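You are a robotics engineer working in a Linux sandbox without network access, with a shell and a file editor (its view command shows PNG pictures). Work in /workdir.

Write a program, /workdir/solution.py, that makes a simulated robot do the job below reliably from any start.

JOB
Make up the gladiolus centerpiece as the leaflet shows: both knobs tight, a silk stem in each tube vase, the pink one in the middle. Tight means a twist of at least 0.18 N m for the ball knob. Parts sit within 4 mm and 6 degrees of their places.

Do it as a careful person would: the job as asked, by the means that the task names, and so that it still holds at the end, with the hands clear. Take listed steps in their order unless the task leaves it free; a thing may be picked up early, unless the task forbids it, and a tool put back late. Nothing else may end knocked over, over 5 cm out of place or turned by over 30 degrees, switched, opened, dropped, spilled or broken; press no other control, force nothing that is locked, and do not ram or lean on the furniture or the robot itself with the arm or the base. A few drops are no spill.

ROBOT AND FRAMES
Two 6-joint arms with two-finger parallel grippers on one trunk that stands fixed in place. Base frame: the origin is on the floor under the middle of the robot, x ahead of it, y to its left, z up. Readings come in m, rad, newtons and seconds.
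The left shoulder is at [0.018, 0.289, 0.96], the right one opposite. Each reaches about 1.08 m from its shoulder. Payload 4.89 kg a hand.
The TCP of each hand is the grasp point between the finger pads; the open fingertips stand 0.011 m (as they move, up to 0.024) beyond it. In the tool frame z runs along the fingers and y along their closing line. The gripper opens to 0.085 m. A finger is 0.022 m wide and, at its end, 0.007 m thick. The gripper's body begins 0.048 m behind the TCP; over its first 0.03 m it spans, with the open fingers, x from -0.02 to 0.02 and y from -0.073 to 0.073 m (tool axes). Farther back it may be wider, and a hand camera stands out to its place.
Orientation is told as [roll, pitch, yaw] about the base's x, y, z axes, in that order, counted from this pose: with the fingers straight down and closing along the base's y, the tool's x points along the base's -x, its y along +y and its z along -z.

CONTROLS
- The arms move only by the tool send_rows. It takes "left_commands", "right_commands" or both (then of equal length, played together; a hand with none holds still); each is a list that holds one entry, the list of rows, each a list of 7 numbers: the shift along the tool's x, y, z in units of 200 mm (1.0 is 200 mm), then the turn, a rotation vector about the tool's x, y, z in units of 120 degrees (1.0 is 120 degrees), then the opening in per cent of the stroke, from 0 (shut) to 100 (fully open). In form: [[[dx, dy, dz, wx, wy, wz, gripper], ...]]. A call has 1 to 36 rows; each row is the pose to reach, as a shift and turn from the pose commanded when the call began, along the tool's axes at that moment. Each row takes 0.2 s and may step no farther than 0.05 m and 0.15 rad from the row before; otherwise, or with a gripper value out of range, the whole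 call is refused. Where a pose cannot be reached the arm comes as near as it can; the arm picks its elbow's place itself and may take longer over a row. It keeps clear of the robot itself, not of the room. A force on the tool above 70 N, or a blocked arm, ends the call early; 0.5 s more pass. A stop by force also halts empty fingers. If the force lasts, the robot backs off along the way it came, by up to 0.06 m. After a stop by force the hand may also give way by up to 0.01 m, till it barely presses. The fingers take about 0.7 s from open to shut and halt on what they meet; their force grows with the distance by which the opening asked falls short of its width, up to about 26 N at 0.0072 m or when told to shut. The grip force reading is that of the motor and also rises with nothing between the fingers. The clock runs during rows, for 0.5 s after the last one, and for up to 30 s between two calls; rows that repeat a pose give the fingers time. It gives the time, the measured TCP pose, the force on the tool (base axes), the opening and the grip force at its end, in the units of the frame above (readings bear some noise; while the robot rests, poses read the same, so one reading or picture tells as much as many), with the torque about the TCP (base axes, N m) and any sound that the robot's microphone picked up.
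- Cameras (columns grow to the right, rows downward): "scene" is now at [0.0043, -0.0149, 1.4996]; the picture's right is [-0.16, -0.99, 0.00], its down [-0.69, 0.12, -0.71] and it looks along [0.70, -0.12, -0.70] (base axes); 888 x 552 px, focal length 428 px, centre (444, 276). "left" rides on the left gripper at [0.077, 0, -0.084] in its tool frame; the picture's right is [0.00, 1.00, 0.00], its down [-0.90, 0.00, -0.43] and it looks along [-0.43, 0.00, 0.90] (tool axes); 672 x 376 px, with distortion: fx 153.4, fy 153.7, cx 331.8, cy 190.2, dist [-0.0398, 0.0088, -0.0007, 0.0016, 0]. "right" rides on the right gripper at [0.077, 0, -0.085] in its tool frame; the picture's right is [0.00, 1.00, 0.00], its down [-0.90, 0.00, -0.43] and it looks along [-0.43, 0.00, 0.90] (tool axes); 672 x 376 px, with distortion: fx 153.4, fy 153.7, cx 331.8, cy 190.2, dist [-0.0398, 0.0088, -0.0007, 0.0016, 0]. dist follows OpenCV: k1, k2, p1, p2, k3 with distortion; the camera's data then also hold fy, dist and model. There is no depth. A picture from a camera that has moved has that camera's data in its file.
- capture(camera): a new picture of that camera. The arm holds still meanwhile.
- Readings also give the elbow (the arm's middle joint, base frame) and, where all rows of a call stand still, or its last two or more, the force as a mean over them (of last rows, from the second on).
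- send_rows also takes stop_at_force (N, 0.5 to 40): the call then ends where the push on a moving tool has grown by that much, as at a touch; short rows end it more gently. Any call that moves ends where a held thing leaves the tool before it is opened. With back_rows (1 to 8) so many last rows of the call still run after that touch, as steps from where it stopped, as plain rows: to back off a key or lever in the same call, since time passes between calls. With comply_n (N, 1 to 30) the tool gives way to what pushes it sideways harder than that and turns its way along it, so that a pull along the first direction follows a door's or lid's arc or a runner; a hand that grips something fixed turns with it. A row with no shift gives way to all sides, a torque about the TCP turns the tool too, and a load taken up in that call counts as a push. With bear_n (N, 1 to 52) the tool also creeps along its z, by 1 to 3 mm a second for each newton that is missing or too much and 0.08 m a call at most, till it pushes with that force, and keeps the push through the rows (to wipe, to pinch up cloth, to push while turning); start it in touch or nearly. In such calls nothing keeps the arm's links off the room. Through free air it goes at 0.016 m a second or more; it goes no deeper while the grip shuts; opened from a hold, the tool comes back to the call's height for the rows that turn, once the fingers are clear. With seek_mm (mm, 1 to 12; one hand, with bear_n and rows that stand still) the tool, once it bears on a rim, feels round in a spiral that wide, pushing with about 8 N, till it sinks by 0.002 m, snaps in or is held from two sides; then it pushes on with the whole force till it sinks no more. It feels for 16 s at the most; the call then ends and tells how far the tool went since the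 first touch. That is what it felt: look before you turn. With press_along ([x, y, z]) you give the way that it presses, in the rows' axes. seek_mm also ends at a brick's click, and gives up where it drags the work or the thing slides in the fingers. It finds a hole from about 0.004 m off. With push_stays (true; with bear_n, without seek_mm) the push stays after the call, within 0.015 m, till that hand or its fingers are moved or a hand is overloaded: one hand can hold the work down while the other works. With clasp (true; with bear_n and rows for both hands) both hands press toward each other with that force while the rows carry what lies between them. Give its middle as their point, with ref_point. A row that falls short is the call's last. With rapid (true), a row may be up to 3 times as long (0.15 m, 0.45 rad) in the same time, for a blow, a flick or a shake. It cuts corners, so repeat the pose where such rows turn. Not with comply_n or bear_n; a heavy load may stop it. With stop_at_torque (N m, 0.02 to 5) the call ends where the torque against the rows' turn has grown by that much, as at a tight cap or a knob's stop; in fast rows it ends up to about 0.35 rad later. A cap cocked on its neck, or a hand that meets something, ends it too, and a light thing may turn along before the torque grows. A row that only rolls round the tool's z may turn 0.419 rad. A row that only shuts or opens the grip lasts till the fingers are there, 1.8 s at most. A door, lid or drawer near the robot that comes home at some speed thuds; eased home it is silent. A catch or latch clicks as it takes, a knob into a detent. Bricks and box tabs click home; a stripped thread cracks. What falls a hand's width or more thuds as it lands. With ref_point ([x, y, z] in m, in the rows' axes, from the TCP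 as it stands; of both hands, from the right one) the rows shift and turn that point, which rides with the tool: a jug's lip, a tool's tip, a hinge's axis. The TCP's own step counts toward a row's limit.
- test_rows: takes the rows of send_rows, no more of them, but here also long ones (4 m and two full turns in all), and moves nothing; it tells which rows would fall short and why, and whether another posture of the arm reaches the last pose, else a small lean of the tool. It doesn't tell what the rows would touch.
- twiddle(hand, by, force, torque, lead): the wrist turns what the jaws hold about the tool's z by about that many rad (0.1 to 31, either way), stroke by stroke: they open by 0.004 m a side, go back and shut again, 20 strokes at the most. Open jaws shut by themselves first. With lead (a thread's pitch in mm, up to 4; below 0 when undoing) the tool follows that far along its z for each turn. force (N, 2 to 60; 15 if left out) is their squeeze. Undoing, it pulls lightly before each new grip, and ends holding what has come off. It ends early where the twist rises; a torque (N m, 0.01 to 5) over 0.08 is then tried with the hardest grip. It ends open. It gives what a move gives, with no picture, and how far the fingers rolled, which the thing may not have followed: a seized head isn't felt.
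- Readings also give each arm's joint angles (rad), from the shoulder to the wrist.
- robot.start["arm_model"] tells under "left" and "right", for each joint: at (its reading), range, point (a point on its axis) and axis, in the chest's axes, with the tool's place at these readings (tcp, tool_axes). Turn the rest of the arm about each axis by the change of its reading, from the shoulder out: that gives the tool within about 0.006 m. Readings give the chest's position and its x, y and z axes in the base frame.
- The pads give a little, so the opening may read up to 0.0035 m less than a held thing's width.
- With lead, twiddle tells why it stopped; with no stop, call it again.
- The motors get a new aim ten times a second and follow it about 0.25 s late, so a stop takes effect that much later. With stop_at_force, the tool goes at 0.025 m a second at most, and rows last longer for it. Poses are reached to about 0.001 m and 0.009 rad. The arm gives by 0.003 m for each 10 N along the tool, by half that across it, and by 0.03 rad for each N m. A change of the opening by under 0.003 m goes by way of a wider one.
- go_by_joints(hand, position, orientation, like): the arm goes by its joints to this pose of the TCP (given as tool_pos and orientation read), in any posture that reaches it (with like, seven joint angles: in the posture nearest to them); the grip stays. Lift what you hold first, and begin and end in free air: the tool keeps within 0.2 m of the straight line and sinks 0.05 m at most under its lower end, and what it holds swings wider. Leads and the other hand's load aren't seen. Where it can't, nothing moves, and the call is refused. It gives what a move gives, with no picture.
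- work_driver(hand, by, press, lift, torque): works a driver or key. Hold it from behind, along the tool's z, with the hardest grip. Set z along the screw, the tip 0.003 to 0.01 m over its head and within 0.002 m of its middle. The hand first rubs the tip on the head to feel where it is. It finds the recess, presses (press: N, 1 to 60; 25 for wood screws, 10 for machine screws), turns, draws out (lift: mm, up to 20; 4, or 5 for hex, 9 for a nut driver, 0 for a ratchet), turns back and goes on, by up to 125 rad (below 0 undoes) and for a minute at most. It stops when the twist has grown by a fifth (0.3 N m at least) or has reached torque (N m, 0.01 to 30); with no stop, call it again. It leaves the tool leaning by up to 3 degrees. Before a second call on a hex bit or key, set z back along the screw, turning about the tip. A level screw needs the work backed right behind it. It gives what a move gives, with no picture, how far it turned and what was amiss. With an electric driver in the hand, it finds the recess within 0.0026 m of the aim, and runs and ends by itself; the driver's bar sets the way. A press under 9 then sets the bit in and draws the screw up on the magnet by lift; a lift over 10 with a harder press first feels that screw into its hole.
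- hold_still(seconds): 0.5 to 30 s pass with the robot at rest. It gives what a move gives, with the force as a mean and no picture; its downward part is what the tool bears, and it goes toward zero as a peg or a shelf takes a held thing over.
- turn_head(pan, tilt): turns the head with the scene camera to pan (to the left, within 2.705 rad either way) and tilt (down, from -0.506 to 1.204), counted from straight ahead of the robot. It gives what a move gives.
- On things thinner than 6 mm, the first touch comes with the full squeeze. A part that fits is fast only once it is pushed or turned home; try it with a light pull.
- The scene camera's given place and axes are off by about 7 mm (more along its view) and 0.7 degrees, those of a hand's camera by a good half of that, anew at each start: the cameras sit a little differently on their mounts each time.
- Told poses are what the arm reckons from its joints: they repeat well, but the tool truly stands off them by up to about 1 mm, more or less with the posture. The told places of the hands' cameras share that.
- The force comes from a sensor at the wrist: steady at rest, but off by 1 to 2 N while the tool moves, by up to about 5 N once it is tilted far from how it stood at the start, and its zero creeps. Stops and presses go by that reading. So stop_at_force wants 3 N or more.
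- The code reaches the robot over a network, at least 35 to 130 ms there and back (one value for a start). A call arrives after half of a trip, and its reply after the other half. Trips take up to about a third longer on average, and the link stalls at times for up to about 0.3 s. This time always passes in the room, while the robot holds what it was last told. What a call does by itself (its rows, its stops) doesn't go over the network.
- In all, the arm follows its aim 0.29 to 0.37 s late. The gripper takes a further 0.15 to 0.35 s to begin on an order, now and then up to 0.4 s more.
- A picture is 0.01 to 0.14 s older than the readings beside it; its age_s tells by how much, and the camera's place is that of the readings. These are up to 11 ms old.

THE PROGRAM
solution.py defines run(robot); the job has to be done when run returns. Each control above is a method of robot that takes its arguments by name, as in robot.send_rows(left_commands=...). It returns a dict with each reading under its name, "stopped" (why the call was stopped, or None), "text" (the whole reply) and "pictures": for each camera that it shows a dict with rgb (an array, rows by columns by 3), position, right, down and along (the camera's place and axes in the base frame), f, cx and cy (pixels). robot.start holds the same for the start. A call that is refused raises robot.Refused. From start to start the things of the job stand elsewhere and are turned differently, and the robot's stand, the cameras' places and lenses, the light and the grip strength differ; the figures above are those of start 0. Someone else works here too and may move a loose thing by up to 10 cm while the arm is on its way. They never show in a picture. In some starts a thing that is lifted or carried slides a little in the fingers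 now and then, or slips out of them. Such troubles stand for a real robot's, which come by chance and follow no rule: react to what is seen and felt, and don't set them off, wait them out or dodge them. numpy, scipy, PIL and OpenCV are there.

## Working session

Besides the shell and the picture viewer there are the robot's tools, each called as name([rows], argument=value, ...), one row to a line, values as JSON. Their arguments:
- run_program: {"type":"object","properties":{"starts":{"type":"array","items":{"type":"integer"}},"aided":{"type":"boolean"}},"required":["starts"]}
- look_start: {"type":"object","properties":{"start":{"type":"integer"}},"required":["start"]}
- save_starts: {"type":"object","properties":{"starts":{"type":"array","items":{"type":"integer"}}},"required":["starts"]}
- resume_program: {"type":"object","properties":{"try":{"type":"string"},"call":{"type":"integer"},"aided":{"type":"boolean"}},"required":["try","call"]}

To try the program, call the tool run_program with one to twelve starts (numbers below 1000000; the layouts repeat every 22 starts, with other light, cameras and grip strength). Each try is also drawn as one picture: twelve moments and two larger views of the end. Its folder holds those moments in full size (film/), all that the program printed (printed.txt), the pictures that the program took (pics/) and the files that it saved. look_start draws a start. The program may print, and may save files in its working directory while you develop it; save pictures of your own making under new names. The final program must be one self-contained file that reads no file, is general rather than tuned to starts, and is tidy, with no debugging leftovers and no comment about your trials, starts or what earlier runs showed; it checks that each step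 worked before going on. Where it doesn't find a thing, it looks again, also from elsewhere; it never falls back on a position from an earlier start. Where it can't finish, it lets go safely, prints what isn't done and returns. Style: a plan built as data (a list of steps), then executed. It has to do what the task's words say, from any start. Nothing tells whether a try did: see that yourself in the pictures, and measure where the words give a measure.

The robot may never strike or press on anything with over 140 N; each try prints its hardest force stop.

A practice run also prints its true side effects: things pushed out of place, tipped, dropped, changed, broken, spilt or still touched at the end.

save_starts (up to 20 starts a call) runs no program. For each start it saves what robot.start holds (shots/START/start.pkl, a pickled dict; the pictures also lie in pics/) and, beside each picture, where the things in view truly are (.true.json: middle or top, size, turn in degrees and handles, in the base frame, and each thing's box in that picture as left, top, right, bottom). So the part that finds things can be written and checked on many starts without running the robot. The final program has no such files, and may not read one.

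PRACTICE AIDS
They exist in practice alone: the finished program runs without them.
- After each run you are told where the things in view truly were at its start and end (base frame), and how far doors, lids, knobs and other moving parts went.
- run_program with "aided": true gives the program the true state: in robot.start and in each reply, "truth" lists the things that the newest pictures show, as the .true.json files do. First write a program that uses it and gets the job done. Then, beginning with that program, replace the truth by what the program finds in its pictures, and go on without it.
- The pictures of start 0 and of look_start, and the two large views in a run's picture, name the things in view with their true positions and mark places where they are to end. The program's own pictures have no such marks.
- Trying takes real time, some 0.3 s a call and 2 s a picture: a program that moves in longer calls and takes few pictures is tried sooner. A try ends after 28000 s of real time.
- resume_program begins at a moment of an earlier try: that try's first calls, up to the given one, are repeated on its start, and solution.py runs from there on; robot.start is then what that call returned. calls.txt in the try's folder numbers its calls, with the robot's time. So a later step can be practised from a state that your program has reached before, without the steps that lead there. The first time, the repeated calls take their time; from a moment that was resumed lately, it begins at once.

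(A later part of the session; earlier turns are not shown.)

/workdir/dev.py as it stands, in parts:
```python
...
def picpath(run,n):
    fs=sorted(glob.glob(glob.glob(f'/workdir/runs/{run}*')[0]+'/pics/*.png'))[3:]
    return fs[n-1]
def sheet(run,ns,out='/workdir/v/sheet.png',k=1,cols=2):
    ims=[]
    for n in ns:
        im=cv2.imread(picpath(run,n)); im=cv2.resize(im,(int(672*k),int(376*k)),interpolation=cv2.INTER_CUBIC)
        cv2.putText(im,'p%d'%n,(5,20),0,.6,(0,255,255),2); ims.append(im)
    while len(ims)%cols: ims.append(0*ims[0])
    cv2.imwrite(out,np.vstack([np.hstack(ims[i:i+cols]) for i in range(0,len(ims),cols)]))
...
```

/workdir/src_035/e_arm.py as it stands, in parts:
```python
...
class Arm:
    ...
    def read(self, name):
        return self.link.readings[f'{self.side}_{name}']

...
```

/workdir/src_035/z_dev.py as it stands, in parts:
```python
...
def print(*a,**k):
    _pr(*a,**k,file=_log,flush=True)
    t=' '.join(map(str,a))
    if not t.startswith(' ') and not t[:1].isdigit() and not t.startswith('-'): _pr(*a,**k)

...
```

```bash
cd /workdir && for s in 57 58 59 61; do echo == $s; grep -B7 -A9 "does not show" runs/035_start$s/log.txt | grep -v "best \(tube\|knob\)" | cut -c1-200; done
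```

```text
== 57
1112.8   lower to 0.037: False 0.0369 [-0.6  0.5  0.8]
1112.8   in hand p82 a0.00 n0 [-0.4  0.7  0. ] [ 3.  2. -0.] 
1112.8   in place p82 tube vase None a0.00 n0 [0. 0. 0.]
1124.5   confirm p84 stand True a0.81 n83 d0.0 (0.7721 -0.1726 0.7400 y173.5)
    stalk None
    stalk 0.15
1124.5   in place p84 stem False
put a white stem in the near vase: the stem does not show in its seat
   best stand 0.65 ('(0.7715 -0.1727 0.7401 y173.6)', 0) 
    stalk 0.33
    stalk None
    stalk None
    stalk 0.35
    stalk None
    stalk None
1157.5   in place p90 stem True
== 58
1270.0   lower to 0.037: False 0.0372 [1.9 2.2 2. ]
1270.0   in hand p95 a0.00 n0 [-0.2  0.7 -0.1] [ 2.  2. -0.] 
1270.0   in place p95 tube vase None a0.00 n0 [0. 0. 0.]
1281.8   confirm p97 stand True a0.82 n81 d0.0 (0.7824 -0.1924 0.7398 y165.4)
    stalk None
    stalk 0.19
1281.8   in place p97 stem False
put a white stem in the near vase: the stem does not show in its seat
   best stand 0.63 ('(0.7823 -0.1925 0.7401 y165.3)', 0) 
    stalk 0.36
    stalk None
    stalk None
    stalk 0.24
    stalk None
    stalk None
1316.9   in place p103 stem True
== 59
 112.4   in hand p12 a0.73 n158 [ 0.1 -0.3  0.2] [-0. -1. -2.] 
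 116.7   in hand p13 a0.64 n158 [ 0.1 -0.1  0.2] [-1. -0.  0.] 
 116.7   confirm p13 base True a0.74 n168 d0.6 (0.8012 -0.2759 0.7399 y24.8)
 120.7   in hand p14 a0.72 n158 [-0.1 -0.3  0.3] [-0.  0. -2.] 
 120.7   confirm p14 base True a0.00 n0 d0.0 (0.8012 -0.2759 0.7399 y24.8)
 129.7   lower to 0.104: True 0.1089 [-0.4  0.2  1.5]
 135.5   confirm p15 stand False a0.53 n220 d0.0 (0.8012 -0.2759 0.7399 y24.8)
set the rail on the posts: the rail does not show on the posts
   best stand 0.52 ('(0.8010 -0.2759 0.7402 y24.7)', 0) 
   best stand 0.52 ('(0.8010 -0.2759 0.7402 y24.7)', 0) 
   best stem 0.65 ('(0.6450 -0.5019 0.7771 b0 t0.00)', 0) 
   best stem 0.70 ('(0.6447 -0.4267 0.7772 b-0 t0.00)', 0) 
--
1221.3   lower to 0.037: False 0.0366 [-1.1  0.8  3.9]
1221.3   in hand p91 a0.00 n0 [-1.   0.1 -0.7] [1. 6. 0.] 
1221.3   in place p91 tube vase None a0.00 n0 [0. 0. 0.]
1233.0   confirm p93 stand True a0.76 n100 d0.5 (0.7984 -0.2738 0.7403 y-157.4)
    stalk None
    stalk 0.21
1233.0   in place p93 stem False
put a white stem in the near vase: the stem does not show in its seat
   best stand 0.57 ('(0.7983 -0.2741 0.7400 y22.8)', 0) 
    stalk 0.22
    stalk 0.31
    stalk None
    stalk None
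    stalk 0.41
    stalk None
    stalk 0.37
1277.0   in place p100 stem True
== 61
 885.0   lower to 0.096: False 0.0965 [ 0.   0.3 -0.1]
 885.0   in hand p58 a0.55 n56 [-0.2  0.3 -0.6] [ 0.  4. -0.] 
 885.0   confirm p58 stand True a0.89 n84 d0.0 (0.7346 -0.0404 0.7402 y-87.5)
 890.7   lower to 0.031: False 0.0311 [-0.6  0.  -0.6]
 893.9   lower to 0.008: True 0.0113 [-0.4  0.   0.7]
 903.7   confirm p60 stand True a0.85 n85 d0.0 (0.7346 -0.0404 0.7402 y-87.5)
 903.7   in place p60 tube vase False a0.40 n148 [-0. -0. -1.] a0.30 n153 [1. 1. 7.] a0.26 n187 [-1. -0. 14.] a0.32 n190 [ 7. -1. 15.] a0.26 n189 [ 3.  5. 15.] a0.29 n193 [-6.  8. 14.] a0.27 n198 [-9.
stand a tube vase in the near hole: the tube vase does not show in its seat
   best stand 0.60 ('(0.7342 -0.0405 0.7401 y92.6)', 0) 
 961.8   in place p69 tube vase True a0.67 n377 [ 3. -1. -0.] a0.65 n378 [ 3. -1. -0.] a0.28 n485 [ 2. -1. 15.] a0.29 n478 [ 3. -0. 15.] a0.27 n414 [ 2.  4. 13.] a0.31 n420 [-1.  7. 13.] a0.30 n504 [-
   best stem 0.85 ('(0.6478 -0.3472 0.7773 b5 t0.00)', 0) 
   best stem 0.85 ('(0.6402 -0.2725 0.7774 b6 t0.00)', 0) 
   best stem 0.81 ('(0.6551 -0.4220 0.7771 b6 t0.00)', 0) PINK
 961.8 STEP put a white stem in the far vase call 309 cpu 29
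 961.8  take stem right c2.0 p1.27 x-0.008 r0.00 (0.6402 -0.2725 0.7774 b6 t0.00) -> (0.7311 0.0294 0.7771 y-87.4) cpu 29
 971.8   confirm p70 stem True a0.92 n68 d0.9 (0.6393 -0.2724 0.7774 b6 t0.00)
```

```bash
cd /workdir && cat > t74.py <<'E'
exec(open('dev.py').read())
ims=[]
for run,n in [a.split(':') for a in __import__('sys').argv[1:]]:
    im=cv2.imread(picpath(run,int(n))); im=cv2.resize(im,(739,414),interpolation=cv2.INTER_CUBIC); cv2.putText(im,run+' p'+n,(5,20),0,.6,(0,255,255),2); ims.append(im)
while len(ims)%2: ims.append(0*ims[0])
cv2.imwrite('v/sheet.png',np.vstack([np.hstack(ims[i:i+2]) for i in range(0,len(ims),2)]))
E
python t74.py 035_start65:20 035_start65:21 035_start65:23 035_start57:84 035_start61:60 035_start58:97
```

```text
(no output)
```

View /workdir/v/sheet.png

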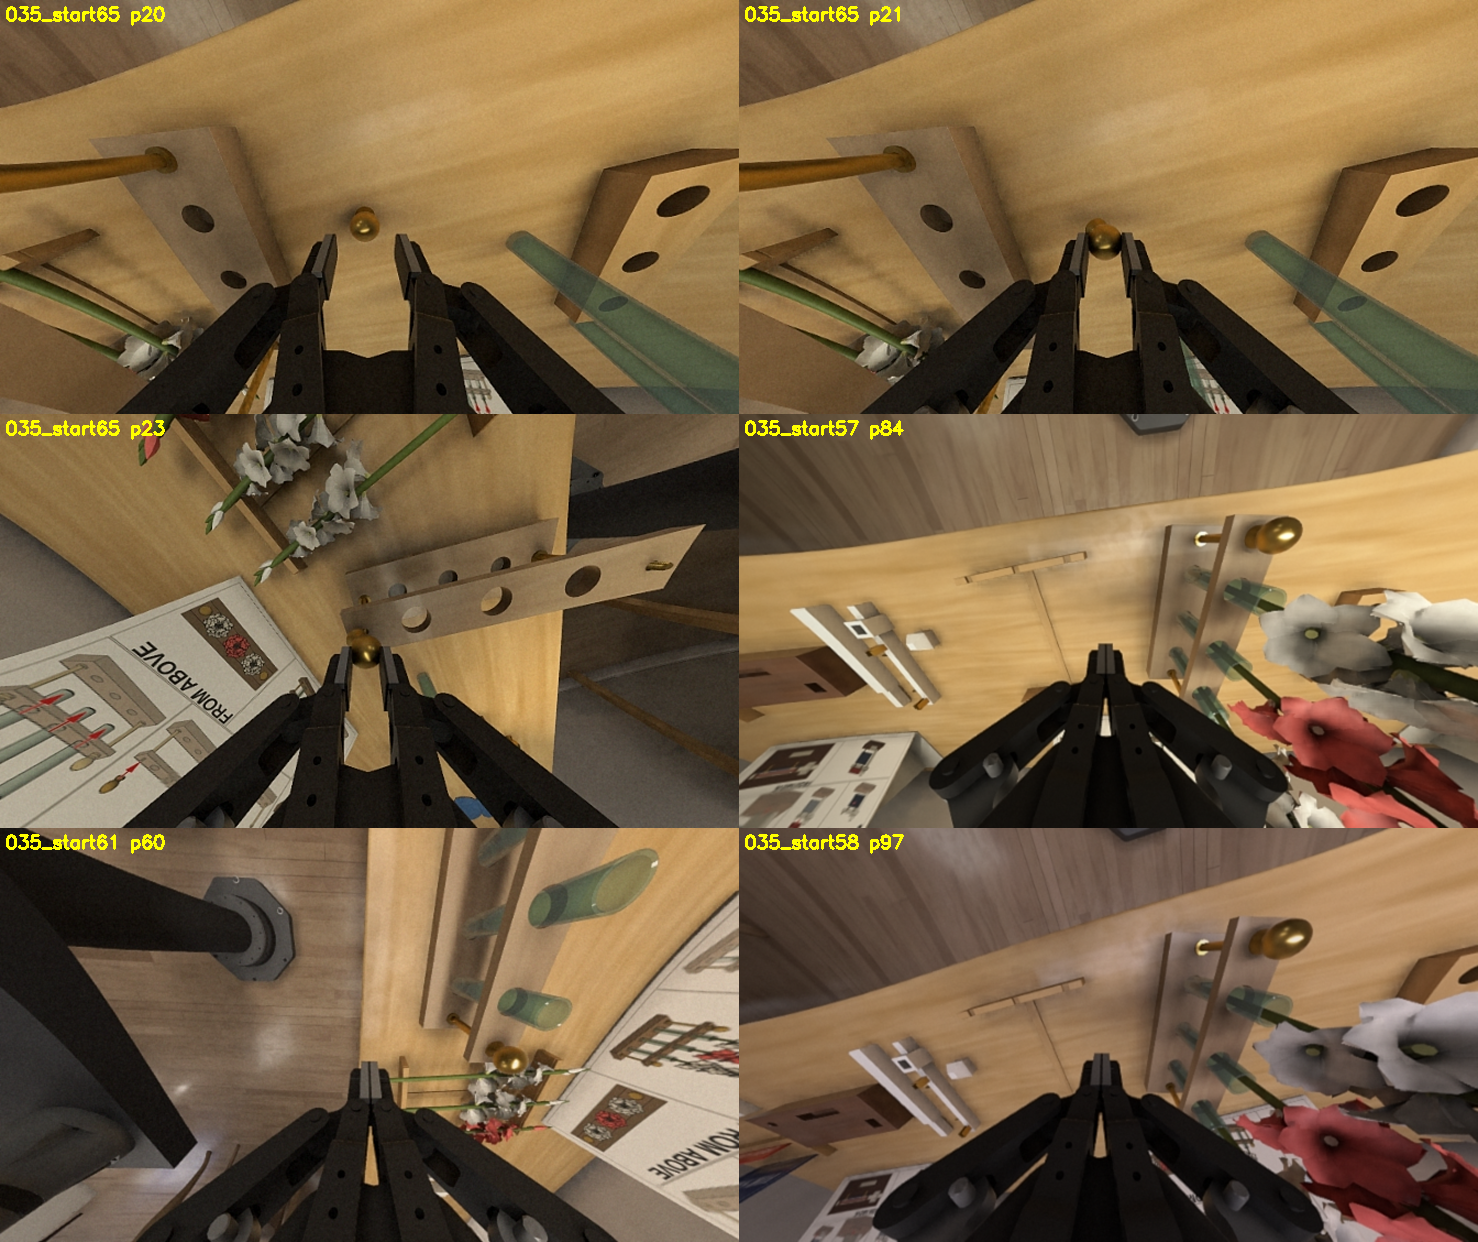

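```bash
cd /workdir && cat > t75.py <<'E'
import glob,re,collections,numpy as np
A=collections.defaultdict(list)
for f in sorted(glob.glob('runs/03[3-9]*/log.txt')):
    kind=None; seq=[]; t0=0
    def flush(end):
        global seq
        if seq and (end=='SLIP' or max(abs(s[3]) for s in seq)>3.5 or min(s[1] for s in seq if s[2]>5)<.45): print(f[5:16],kind,' '.join('%.0fs:a%.2f z%.1f'%(s[0]-t0,s[1],s[3]) for s in seq[:6]),end,te)
        seq=[]
    te=''
    for l in open(f):
        m=re.search(r' take (\w+)',l)
        if m: flush(''); kind=m[1]
        m=re.match(r' *([\d.]+) +gripped',l)
        if m: t0=float(m[1])
        m=re.match(r' *([\d.]+) +in hand p\d+ a([\d.]+) n(\d+) \[([^\]]*)\]',l)
        if m: seq.append((float(m[1]),float(m[2]),int(m[3]),float(m[4].split()[2]))); A[kind].append(float(m[2])) if int(m[3])>5 else 0
        if 'left the tool' in l: te='%.0fs'%(float(l.split()[0])-t0); seq=seq or [(t0,1,9,0)]; flush('SLIP'); te=''
    flush('')
for k,v in A.items(): print(k,len(v),np.percentile(v,[1,5,10,25,50]).round(2))
print('stalk pairs'); 
for f in sorted(glob.glob('runs/035*/log.txt')):
    t=open(f).read(); print(f[9:16],re.findall(r'stalk (\S+)\n +stalk (\S+)\n *[\d.]+ +in place p\d+ stem',t),re.findall(r'in place p\d+ (?:knob|tube vase) \w+ a([\d.]+) n\d+ \[[^\]]*\] a([\d.]+) n\d+ \[[^\]]* (\S+)\]',t))
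E
python t75.py
```

```text
033_start1/ tube 3s:a0.90 z-0.2 11s:a0.90 z-4.3 15s:a0.70 z1.0 26s:a0.61 z-1.9  
033_start16 rail 3s:a0.84 z0.1 17s:a0.79 z-5.5 22s:a0.77 z-5.6  
033_start19 stem 3s:a0.92 z0.0 10s:a0.92 z0.0 15s:a0.73 z-11.8 24s:a0.89 z0.1 24s:a0.89 z0.1 29s:a0.90 z0.1  
033_start19 stem 3s:a0.71 z-11.3 12s:a0.93 z-11.3 17s:a0.91 z-11.4 31s:a0.00 z-11.4  
033_start2/ tube 3s:a0.80 z1.5 10s:a0.94 z1.3 14s:a0.63 z5.6 25s:a0.88 z8.2 78s:a0.49 z-5.4 87s:a0.55 z-6.4  
033_start3/ rail 3s:a0.81 z0.4 SLIP 8s
033_start3/ knob 3s:a0.39 z-3.5 10s:a0.43 z-1.9 13s:a0.44 z-1.9  
033_start4/ rail 3s:a0.84 z0.6 9s:a0.70 z0.6 15s:a0.75 z-4.4  
033_start4/ tube 3s:a0.88 z-0.4 13s:a0.86 z-6.2 16s:a0.71 z-2.9 28s:a0.72 z-5.3  
034_start44 tube 3s:a0.48 z-30.8 SLIP 6s
034_start45 rail 3s:a0.73 z0.4 SLIP 9s
034_start45 knob 3s:a0.75 z0.2 SLIP 6s
034_start48 rail 3s:a0.86 z0.5 8s:a0.71 z-7.3 13s:a0.79 z-7.4  
034_start48 tube 3s:a0.67 z-10.8 10s:a0.85 z-9.9 14s:a0.88 z-9.2 25s:a0.89 z-9.2  
034_start49 tube 3s:a0.78 z3.6 12s:a0.73 z3.5 15s:a0.64 z1.7 23s:a0.68 z1.3  
034_start50 knob 0s:a1.00 z0.0 SLIP 11s
034_start52 knob 16s:a0.35 z-0.3  
034_start53 tube 3s:a0.59 z1.5 11s:a0.40 z1.5 15s:a0.43 z1.4 24s:a0.45 z1.9  
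034_start53 tube 3s:a0.53 z1.2 12s:a0.43 z1.6 16s:a0.43 z1.3 26s:a0.37 z1.7  
034_start54 tube 3s:a0.48 z-25.9 14s:a0.76 z-27.0 18s:a0.80 z-29.6 SLIP 33s
034_start54 stem 3s:a0.89 z-0.8 15s:a0.77 z-6.4 20s:a0.88 z-8.3 34s:a0.00 z-8.3  
035_start56 tube 3s:a0.88 z0.2 11s:a0.88 z-0.2 15s:a0.84 z-5.3 23s:a0.85 z-4.3  
035_start58 rail 0s:a1.00 z0.0 SLIP 2s
035_start62 rail 0s:a1.00 z0.0 SLIP 2s
035_start62 rail 3s:a0.84 z-4.9 7s:a0.66 z-4.9 12s:a0.73 z-4.9  
035_start62 tube 3s:a0.66 z-6.4 11s:a0.50 z-13.8 15s:a0.61 z-15.1 36s:a0.61 z-14.9  
035_start62 tube 3s:a0.78 z1.1 11s:a0.55 z0.1 14s:a0.43 z-0.3 35s:a0.34 z-0.3  
035_start64 tube 3s:a0.87 z0.2 10s:a0.71 z-0.4 13s:a0.44 z-0.4 33s:a0.72 z0.3  
035_start65 knob 3s:a0.18 z0.0 11s:a0.30 z0.0 15s:a0.23 z0.0 17s:a0.40 z1.6 21s:a0.17 z1.6 25s:a0.32 z1.6 SLIP 129s
035_start65 knob 0s:a1.00 z0.0 SLIP 8s
035_start65 stem 3s:a0.93 z-0.1 14s:a0.76 z-4.9 20s:a0.88 z-4.5 34s:a0.00 z-4.5  
035_start67 rail 3s:a0.72 z0.4 SLIP 6s
035_start67 rail 3s:a0.71 z0.3 10s:a0.72 z-5.6 SLIP 14s
035_start71 tube 3s:a0.63 z-3.8 8s:a0.64 z-14.0 13s:a0.77 z-14.3 24s:a0.77 z-13.4  
rail 104 [0.62 0.63 0.66 0.7  0.73]
knob 242 [0.17 0.23 0.4  0.68 0.76]
tube 406 [0.43 0.54 0.61 0.7  0.78]
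stem 321 [0.51 0.61 0.7  0.87 0.91]
stalk pairs
start56 [('0.62', '0.3'), ('0.36', '0.31'), ('0.41', '0.31')] [('0.60', '0.51', '2.'), ('0.77', '0.67', '1.'), ('0.55', '0.55', '2.'), ('0.52', '0.53', '2.'), ('0.66', '0.66', '0.')]
start57 [('0.46', '0.18'), ('0.49', '0.18'), ('None', '0.15'), ('None', 'None')] [('0.76', '0.76', '1.'), ('0.71', '0.65', '1.'), ('0.68', '0.62', '0.'), ('0.81', '0.81', '3.'), ('0.67', '0.35', '5.')]
start58 [('0.47', '0.19'), ('0.51', '0.2'), ('None', '0.19'), ('None', 'None')] [('0.73', '0.68', '2.'), ('0.77', '0.68', '2.'), ('0.51', '0.56', '1.'), ('0.76', '0.76', '3.'), ('0.58', '0.57', '3.')]
start59 [('0.59', '0.18'), ('0.57', '0.18'), ('None', '0.21'), ('None', '0.37')] [('0.60', '0.43', '2.'), ('0.60', '0.55', '2.'), ('0.46', '0.44', '2.'), ('0.51', '0.34', '6.'), ('0.52', '0.35', '8.')]
start60 [('0.57', '0.24'), ('0.55', '0.24'), ('0.59', '0.21')] [('0.76', '0.66', '1.'), ('0.13', '0.18', '6.'), ('0.66', '0.65', '2.'), ('0.66', '0.65', '-0.'), ('0.53', '0.51', '0.'), ('0.50', '0.45', '0.')]
start61 [('0.45', '0.21'), ('0.36', '0.22'), ('0.4', '0.24')] [('0.68', '0.65', '2.'), ('0.78', '0.75', '1.'), ('0.54', '0.52', '1.'), ('0.47', '0.47', '1.'), ('0.40', '0.30', '7.'), ('0.67', '0.65', '-0.')]
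start62 [('0.3', '0.25'), ('0.4', '0.24'), ('0.33', '0.16')] [('0.83', '0.74', '2.'), ('0.72', '0.61', '2.'), ('0.60', '0.49', '1.'), ('0.61', '0.39', '7.'), ('0.49', '0.48', '1.')]
start63 [('0.55', '0.24'), ('0.55', '0.22'), ('0.6', '0.2')] [('0.71', '0.63', '1.'), ('0.76', '0.68', '2.'), ('0.55', '0.39', '3.'), ('0.60', '0.57', '2.'), ('0.58', '0.59', '0.')]
start64 [('0.4', '0.25'), ('0.45', '0.17'), ('0.55', '0.17')] [('0.62', '0.60', '1.'), ('0.61', '0.68', '3.'), ('0.40', '0.20', '7.'), ('0.51', '0.47', '0.'), ('0.40', '0.19', '7.')]
start65 [('0.35', '0.17'), ('0.34', '0.2'), ('None', '0.23')] [('0.21', '0.20', '7.'), ('0.75', '0.66', '0.'), ('0.08', '0.12', '7.'), ('0.09', '0.21', '7.'), ('0.88', '0.88', '0.'), ('0.60', '0.58', '1.'), ('0.77', '0.69', '1.'), ('0.63', '0.63', '0.')]
start67 [] []
start71 [('0.44', '0.19'), ('0.51', '0.19'), ('None', '0.23')] [('0.61', '0.28', '5.'), ('0.73', '0.70', '1.'), ('0.61', '0.60', '1.'), ('0.62', '0.62', '0.'), ('0.56', '0.46', '1.')]
```

```bash
cd /workdir; wc -l src/*.py; cat mk.sh
```

```text
  119 src/a_head.py
   52 src/b_view.py
  227 src/c_fit.py
   33 src/d_hand.py
  162 src/e_arm.py
  192 src/f_kinds.py
   62 src/g_find.py
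  241 src/h_bench.py
  330 src/i_plan.py
  546 src/j_job.py
   87 src/z_dev.py
 2051 total
#!/bin/bash
# ./mk.sh -> dev build with hooks; ./mk.sh final -> clean build
cd /workdir
if [ "$1" = final ]; then cat src/[a-y]_*.py > solution.py; else cat src/[a-y]_*.py src/z_dev.py $1 > solution.py; fi
python3 -m py_compile solution.py && wc -l solution.py
```

```bash
cd /workdir; cat src/a_head.py src/b_view.py src/c_fit.py
```

```text
"""Assembles the gladiolus centerpiece: rail, two knobs, three tube vases, three stems."""
import itertools
from dataclasses import dataclass, field, replace
from functools import cached_property

import cv2
import numpy as np
from scipy import ndimage
from scipy.spatial.transform import Rotation

# The bench and the parts, in metres.
TABLE, BENCH_FRONT = 0.74, 0.6
BOARD_LENGTH = 0.27
BASE_WIDTH, BASE_TOP, SOCKET_DEPTH = 0.085, 0.026, 0.014
RAIL_WIDTH, RAIL_THICKNESS = 0.046, 0.012
HOLDER_LENGTH, HOLDER_WIDTH, HOLDER_TOP, HOLDER_FLOOR = 0.19, 0.06, 0.026, 0.006
HOLES, HOLDER_HOLES, HOLE_RADIUS = (-0.07, 0.0, 0.07), (-0.065, 0.0, 0.065), 0.013
POSTS, POST_RADIUS, COLLAR_RADIUS, STUD_RADIUS = (-0.118, 0.118), 0.005, 0.008, 0.003
COLLAR_TOP, STUD_TOP = 0.108, 0.128
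RAIL_MIDDLE, RAIL_TOP = COLLAR_TOP + RAIL_THICKNESS / 2, COLLAR_TOP + RAIL_THICKNESS
KNOB_RADIUS, KNOB_CENTRE, KNOB_FOOT = 0.013, 0.020, 0.009
TUBE_RADIUS, TUBE_BORE, TUBE_LENGTH = 0.0125, 0.011, 0.145
STEM_RADIUS, STEM_LENGTH, STALK_LENGTH, BLOOM_RADIUS, STEM_REST = 0.0039, 0.358, 0.158, 0.034, 0.037
SHEET_WIDTH, SHEET_LEAN, SHEET_TOP = 0.42, 0.134, 0.265

X, Y, Z = np.eye(3)
TOOL_DOWN = np.diag([-1.0, 1.0, -1.0])


class Failed(Exception):
    """A step did not work out."""


# ---------------------------------------------------------------- poses (4 x 4 matrices)

def pose(position=(0, 0, 0), axes=np.eye(3)):
    matrix = np.eye(4)
    matrix[:3, :3], matrix[:3, 3] = axes, position
    return matrix


def turn(vector):
    return Rotation.from_rotvec(np.asarray(vector, float)).as_matrix()


def turn_vector(axes):
    return Rotation.from_matrix(axes[:3, :3]).as_rotvec()


def flat(x, y, yaw=0.0, z=TABLE):
    return pose((x, y, z), turn(Z * yaw))


def nudge(six):
    """The pose for a shift and a rotation vector."""
    return pose(six[:3], turn(six[3:]))


def shifted(frame, shift):
    return pose(frame[:3, 3] + shift, frame[:3, :3])


def inverse(frame):
    return pose(-frame[:3, :3].T @ frame[:3, 3], frame[:3, :3].T)


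def tidy(frame):
    """The pose freed of rounding errors."""
    return pose(frame[:3, 3], Rotation.from_matrix(frame[:3, :3]).as_matrix())


def apply(frame, points):
    return np.asarray(points, float) @ frame[:3, :3].T + frame[:3, 3]


def carried(frames, points):
    """The points as they lie in each of many poses."""
    return points @ np.swapaxes(frames[..., :3, :3], -1, -2) + frames[..., None, :3, 3]


def spun(angle):
    return pose(axes=turn(Z * angle))


def displacement(first, second):
    """How far two poses are apart, a turn counting as at a lever of 0.13 m."""
    return norm((first - second)[:3, 3]) + 0.13 * norm(turn_vector(inverse(first) @ second))


def yaw_of(frame):
    return bearing(frame[:3, 0])


def heading(angle):
    return np.stack([np.cos(angle), np.sin(angle), np.zeros_like(angle)], -1)


def bearing(vector):
    return np.arctan2(vector[..., 1], vector[..., 0])


def wrap(angle):
    return (angle + np.pi) % (2 * np.pi) - np.pi


def norm(vectors):
    return np.linalg.norm(vectors, axis=-1)


def unit(vectors):
    return vectors / np.maximum(norm(vectors), 1e-12)[..., None]


def along(origin, axis):
    """A pose at origin whose z is the given axis, turned as little as can be."""
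    side = np.cross(Z, axis)
    return pose(origin, turn(unit(side) * np.arctan2(norm(side), axis[2])))


# ---------------------------------------------------------------- pictures

class View:
    """A picture with its camera. All views of one camera share `mount`, the error of its told place."""

    def __init__(self, picture, mount):
        self.rgb = cv2.GaussianBlur(picture['rgb'].astype(np.float32), (0, 0), 0.6)
        axes = np.array([picture['right'], picture['down'], picture['along']], float).T
        self.told = pose(picture['position'], Rotation.from_matrix(axes).as_matrix())
        self.focal = np.array([picture['f'], picture.get('fy', picture['f'])])
        self.centre = np.array([picture['cx'], picture['cy']])
        self.lens = np.array(picture.get('dist', np.zeros(5)), float)
        self.mount = mount
        self.free = np.ones(self.rgb.shape[:2], np.float32)
        self.tool = None

    @property
    def frame(self):
        return self.told @ nudge(self.mount)

    @property
    def eye(self):
        return self.frame[:3, 3]

    def project(self, points):
        local = apply(inverse(self.frame), points)
        x, y = np.moveaxis(local[..., :2] / np.maximum(local[..., 2:], 1e-3), -1, 0)
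        k1, k2, p1, p2, k3 = self.lens
        r = x * x + y * y
        gain = 1 + r * (k1 + r * (k2 + r * k3))
        bent = np.stack([x * gain + 2 * p1 * x * y + p2 * (r + 2 * x * x),
                         y * gain + 2 * p2 * x * y + p1 * (r + 2 * y * y)], -1)
        return np.clip(bent * self.focal + self.centre, -3000, 3000)

    def sample(self, pixels, image=None):
        """The image's values at an array of pixels of any shape."""
        image = self.rgb if image is None else image
        spots = np.asarray(pixels, np.float32).reshape(-1, 2)
        padded = np.pad(spots, ((0, 1024 - len(spots) % 1024), (0, 0))).reshape(-1, 1024, 2)
        values = cv2.remap(image, padded, None, cv2.INTER_LINEAR).reshape((-1,) + image.shape[2:])
        return values[:len(spots)].reshape(np.shape(pixels)[:-1] + image.shape[2:])

    def shows(self, pixels):
        return self.sample(pixels, self.free) > 0.99

    def hide(self, points, margin=2):
        """Marks the hull of these points as hidden."""
        hull = cv2.convexHull(np.round(self.project(points)).astype(np.int32))
        cv2.fillConvexPoly(self.free, hull, 0)
        cv2.polylines(self.free, [hull], True, 0, 2 * margin + 1)


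# ---------------------------------------------------------------- outlines of the parts
# An outline lists edge points in the part's frame: point (3), tangent (3), outward direction (3), sort of edge.

RIM, WOOD, BRASS, GOLD, GLASS, CLOSE_GLASS, LEAF = range(7)


def edges(points, tangent, outward, sort):
    return np.column_stack(np.broadcast_arrays(points, tangent, outward) + (np.full(len(points), sort),))


def ring(x, z, radius, count, sort=RIM):
    spokes = heading(np.arange(count) * 2 * np.pi / count)
    return edges((x, 0, z) + radius * spokes, np.cross(Z, spokes), spokes, sort)


def board(length, width, top, holes):
    lengthwise = np.linspace(-0.48, 0.48, 40)[:, None] * length * X
    crosswise = np.linspace(-0.42, 0.42, 10)[:, None] * width * Y
    return np.vstack([edges(lengthwise + (0, s * width / 2, top), X, s * Y, WOOD) for s in (-1, 1)]
                     + [edges(crosswise + (s * length / 2, 0, top), Y, s * X, WOOD) for s in (-1, 1)]
                     + [ring(x, top, HOLE_RADIUS, 28) for x in holes])


def cylinder(eye, x, low, high, radius, count, sort):
    """The two sides of a cylinder along z as they show from eye."""
    toward = (eye - (x, 0, 0)) * (1, 1, 0)
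    if norm(toward) < 1.3 * radius:
        return np.zeros((0, 10))
    axis = (x, 0, 0) + np.linspace(low, high, count)[:, None] * Z
    spokes = heading(bearing(toward) + np.arccos(radius / norm(toward)) * np.array([-1, 1]))
    return np.vstack([edges(axis + radius * spoke, Z, spoke, sort) for spoke in spokes])


def base_outline(eye):
    posts = [cylinder(eye, x, BASE_TOP + 0.012, COLLAR_TOP - 0.014, POST_RADIUS, 12, BRASS) for x in POSTS]
    return np.vstack([board(BOARD_LENGTH, BASE_WIDTH, BASE_TOP, HOLES)] + posts)


def rail_outline(eye):
    return np.vstack([board(BOARD_LENGTH, RAIL_WIDTH, RAIL_THICKNESS, HOLES)]
                     + [ring(x, RAIL_THICKNESS, 0.0034, 12) for x in POSTS])


def stand_outline(eye):
    top = board(BOARD_LENGTH, RAIL_WIDTH, RAIL_TOP, HOLES)
    return np.vstack([top, base_outline(eye)[::2]])


def holder_outline(eye):
    return board(HOLDER_LENGTH, HOLDER_WIDTH, HOLDER_TOP, HOLDER_HOLES)


def knob_outline(eye):
    centre = KNOB_CENTRE * Z
    share = KNOB_RADIUS / norm(eye - centre)
    circle = ring(0, KNOB_RADIUS * share, KNOB_RADIUS * np.sqrt(1 - share ** 2), 36)
    points, tangent, outward = (circle[:, k:k + 3] @ along(centre, unit(eye - centre))[:3, :3].T for k in (0, 3, 6))
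    ball = edges(centre + points, tangent, outward, GOLD)
    rim = ring(0, 0, KNOB_FOOT, 28, GOLD)
    rim = rim[(((eye - rim[:, :3]) * (rim[:, 6:9] + 0.3 * Z)).sum(1) > 0) != (eye[2] < 0)]
    foot = np.vstack([rim, cylinder(eye, 0, 0.002, 0.004, KNOB_FOOT - 0.001, 2, GOLD)])

    def passes(model, point):
        return norm(np.cross(point - eye, unit(model[:, :3] - eye)))

    return np.vstack([ball[passes(ball, 0.004 * Z) > KNOB_FOOT], foot[passes(foot, centre) > KNOB_RADIUS + 0.001]])


def tube_outline(eye):
    """The sides, the outer arcs of both ends, and the arc of the mouth where two layers of glass give way to one."""
    def arc(z, radius, outward, is_outer):
        distance = norm(eye - z * Z)
        rim = ring(0, z, radius, int(np.clip(8 / distance, 32, 90)))
        sight = eye - rim[:, :3]
        rim = rim[((sight * rim[:, 6:9]).sum(1) > 0) ^ (sight @ outward > 0) == is_outer]
        sort = CLOSE_GLASS if z > 0 and distance < 0.135 else GLASS
        return edges(rim[:, :3], rim[:, 3:6], rim[:, 6:9] * (1 if is_outer else -1) + outward, sort)

    sides = cylinder(eye, 0, 0.004, TUBE_LENGTH - 0.004, TUBE_RADIUS, 24, GLASS)
    mouth = arc(TUBE_LENGTH, TUBE_RADIUS, Z, True), arc(TUBE_LENGTH, TUBE_BORE, Z, False)
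    return np.vstack([sides, arc(0, TUBE_RADIUS, -Z, True), *mouth])


def stem_outline(eye):
    across = heading(bearing(eye) + np.pi / 2)
    foot = edges(STEM_RADIUS * np.linspace(-0.3, 0.3, 8)[:, None] * across, across, -Z, LEAF)
    return np.vstack([cylinder(eye, 0, 0.008, STALK_LENGTH - 0.01, STEM_RADIUS, 30, LEAF), foot])


def sheet_points(across, up):
    """Points on a leaflet's leaning sheet, given in shares of its width and height."""
    across, up = np.broadcast_arrays(across, up)
    return np.column_stack([SHEET_LEAN * up.ravel(), SHEET_WIDTH * across.ravel(), SHEET_TOP * up.ravel()])


def leaflet_outline(eye):
    sides = [edges(sheet_points(s / 2, np.linspace(0.05, 0.9, 20)), (SHEET_LEAN, 0, SHEET_TOP), s * Y, WOOD) for s in (-1, 1)]
    return np.vstack(sides + [edges(sheet_points(np.linspace(-0.48, 0.48, 40), 0), Y, -X, WOOD)])


# ---------------------------------------------------------------- fitting outlines to pictures

def edge_strength(colours, sorts):
    """How much each step of the inside-to-outside colour profiles looks like its sort of edge."""
    red, green, blue = np.moveaxis(colours + 4, -1, 0)
    light = (red + green + blue) / 3
    level = light.max(axis=1, keepdims=True)
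    brighter = np.gradient(light, axis=1) / level
    yellower = np.gradient((red - blue) / (red + blue), axis=1)
    redder, bluer = (np.gradient(channel, axis=1) / channel.max(axis=1, keepdims=True) for channel in (red, blue))
    less_green = np.maximum(np.gradient(red - green, axis=1), 0) / level
    tint_ends = np.clip(100 * ndimage.gaussian_filter1d(np.log(red / green), 2, axis=1, order=1, mode='nearest'), 0, 1)
    change = np.sqrt((np.gradient(colours, axis=1) ** 2).mean(-1)) / level
    strengths = [brighter, np.hypot(change, 1.5 * yellower), np.hypot(change, yellower), bluer, redder,
                 redder * tint_ends, np.sqrt(2 * less_green * change)]
    return np.choose(sorts[:, None].astype(int), strengths)


class Match:
    """The edges of one picture that lie within `reach` pixels of a part's outline."""

    def __init__(self, view, frame, kind, others, reach):
        eye = apply(inverse(frame), view.eye)
        model = kind.outline(eye)
        points = model[:, :3]
        pixels, ahead, out = view.project(apply(frame, [points, points + 1e-4 * model[:, 3:6], points + 1e-4 * model[:, 6:9]]))
        normals = unit((ahead - pixels)[:, ::-1] * (1, -1))
        normals *= np.sign(((out - pixels) * normals).sum(1))[:, None]
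        steps = np.arange(-reach - 1, reach + 1.01, 0.5)
        lines = pixels[:, None] + steps[:, None] * normals[:, None]
        hidden = kind.body.hides(eye, points, own=True) | others.hides(view.eye, apply(frame, points))
        shown = view.shows(lines).all(1) & ~hidden
        self.view, self.looked_for = view, int(shown.sum())
        strength = edge_strength(view.sample(lines), model[:, 9])
        inner = strength[:, 1:-1]
        peaks = (inner > strength[:, :-2]) & (inner >= strength[:, 2:])
        liking = np.sqrt(np.maximum(inner, 0)) * np.exp(-0.5 * (steps[1:-1] / reach) ** 2)
        best = np.argmax(liking * peaks, 1)
        rows = np.arange(len(best))
        before, peak, after = (strength[rows, best + k] for k in range(3))
        offsets = steps[best + 1] + 0.25 * (before - after) / np.minimum(before - 2 * peak + after, -1e-9)
        found = shown & peaks[rows, best] & (peak > 0.012)
        self.points, self.normals = points[found], normals[found]
        self.pixels = pixels[found] + offsets[found, None] * self.normals
        self.weights = np.minimum(peak[found] / 0.04, 1.0)

    def misses(self, frame):
        return ((self.view.project(apply(frame, self.points)) - self.pixels) * self.normals).sum(1)


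@dataclass(eq=False)
class Fit:
    """A part's pose as fitted to some pictures.

    `freedom` maps the coordinates of the part's frame, or of the `pivot` pose, to how far they may be off.
    """
    kind: 'Kind'
    frame: np.ndarray
    views: list
    freedom: dict
    others: 'Solids'
    pivot: np.ndarray = None
    matches: list = field(default_factory=list)

    def misses(self):
        return np.concatenate([match.misses(self.frame) for match in self.matches])

    @property
    def looked_for(self):
        return sum(match.looked_for for match in self.matches)

    @property
    def agreement(self):
        """The share of the outline in sight that lies on a clear edge."""
        trust = np.concatenate([match.weights for match in self.matches])
        return np.sqrt(trust[abs(self.misses()) < 0.8]).sum() / (self.looked_for + 4)


def adjust(fits, reaches=(5, 4, 3, 2, 1.5), mounts=()):
    """Moves the fits' poses, and the given (mount, spread) pairs, till the outlines lie on the edges."""
    spreads = np.array([s for f in fits for s in f.freedom.values()] + [s for _, six in mounts for s in six])
    pivots = [f.frame if f.pivot is None else f.pivot for f in fits]
    starts = [inverse(pivot) @ f.frame for f, pivot in zip(fits, pivots)]
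    values = np.concatenate([np.zeros(len(spreads) - 6 * len(mounts))] + [mount for mount, _ in mounts])

    def place(vector):
        rest = iter(vector)
        for fit, pivot, start in zip(fits, pivots, starts):
            six = np.zeros(6)
            six[list(fit.freedom)] = [next(rest) for _ in fit.freedom]
            fit.frame = pivot @ nudge(six) @ start
        for mount, _ in mounts:
            mount[:] = [next(rest) for _ in mount]

    def misses(vector):
        place(vector)
        return np.concatenate([f.misses() for f in fits])

    for reach in reaches:
        for fit in fits:
            fit.matches = [Match(view, fit.frame, fit.kind, fit.others, reach) for view in fit.views]
        trust = np.concatenate([m.weights for f in fits for m in f.matches])
        here = misses(values)
        slopes = np.column_stack([(misses(values + 1e-5 * step) - here) / 1e-5 for step in np.eye(len(values))])
        change = np.zeros(len(values))
        for scale in np.geomspace(reach, max(0.35, 0.15 * reach), 6):
            weighted = slopes.T * trust / (1 + ((here + slopes @ change) / scale) ** 2) ** 2
            change = -np.linalg.solve(weighted @ slopes + np.diag(spreads ** -2.0), weighted @ here + values / spreads ** 2)
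        values = values + change
        place(values)
    return fits[0]


def clearest(fits):
    return max(fits, key=lambda fit: fit.agreement)


def refit(fit, reach=7):
    """The fit adjusted to the nearest edges, unless some within `reach` pixels suit it clearly better."""
    near, far = (adjust([replace(fit)], (*first, 3, 2, 1.5)) for first in ((3,), (reach, 0.7 * reach, 4)))
    return far if far.agreement > near.agreement + 0.12 else near


HAND_MOUNT = 0.004, 0.004, 0.008, 0.007, 0.007, 0.007
HEAD_MOUNT = 0.007, 0.007, 0.014, 0.012, 0.012, 0.012
```

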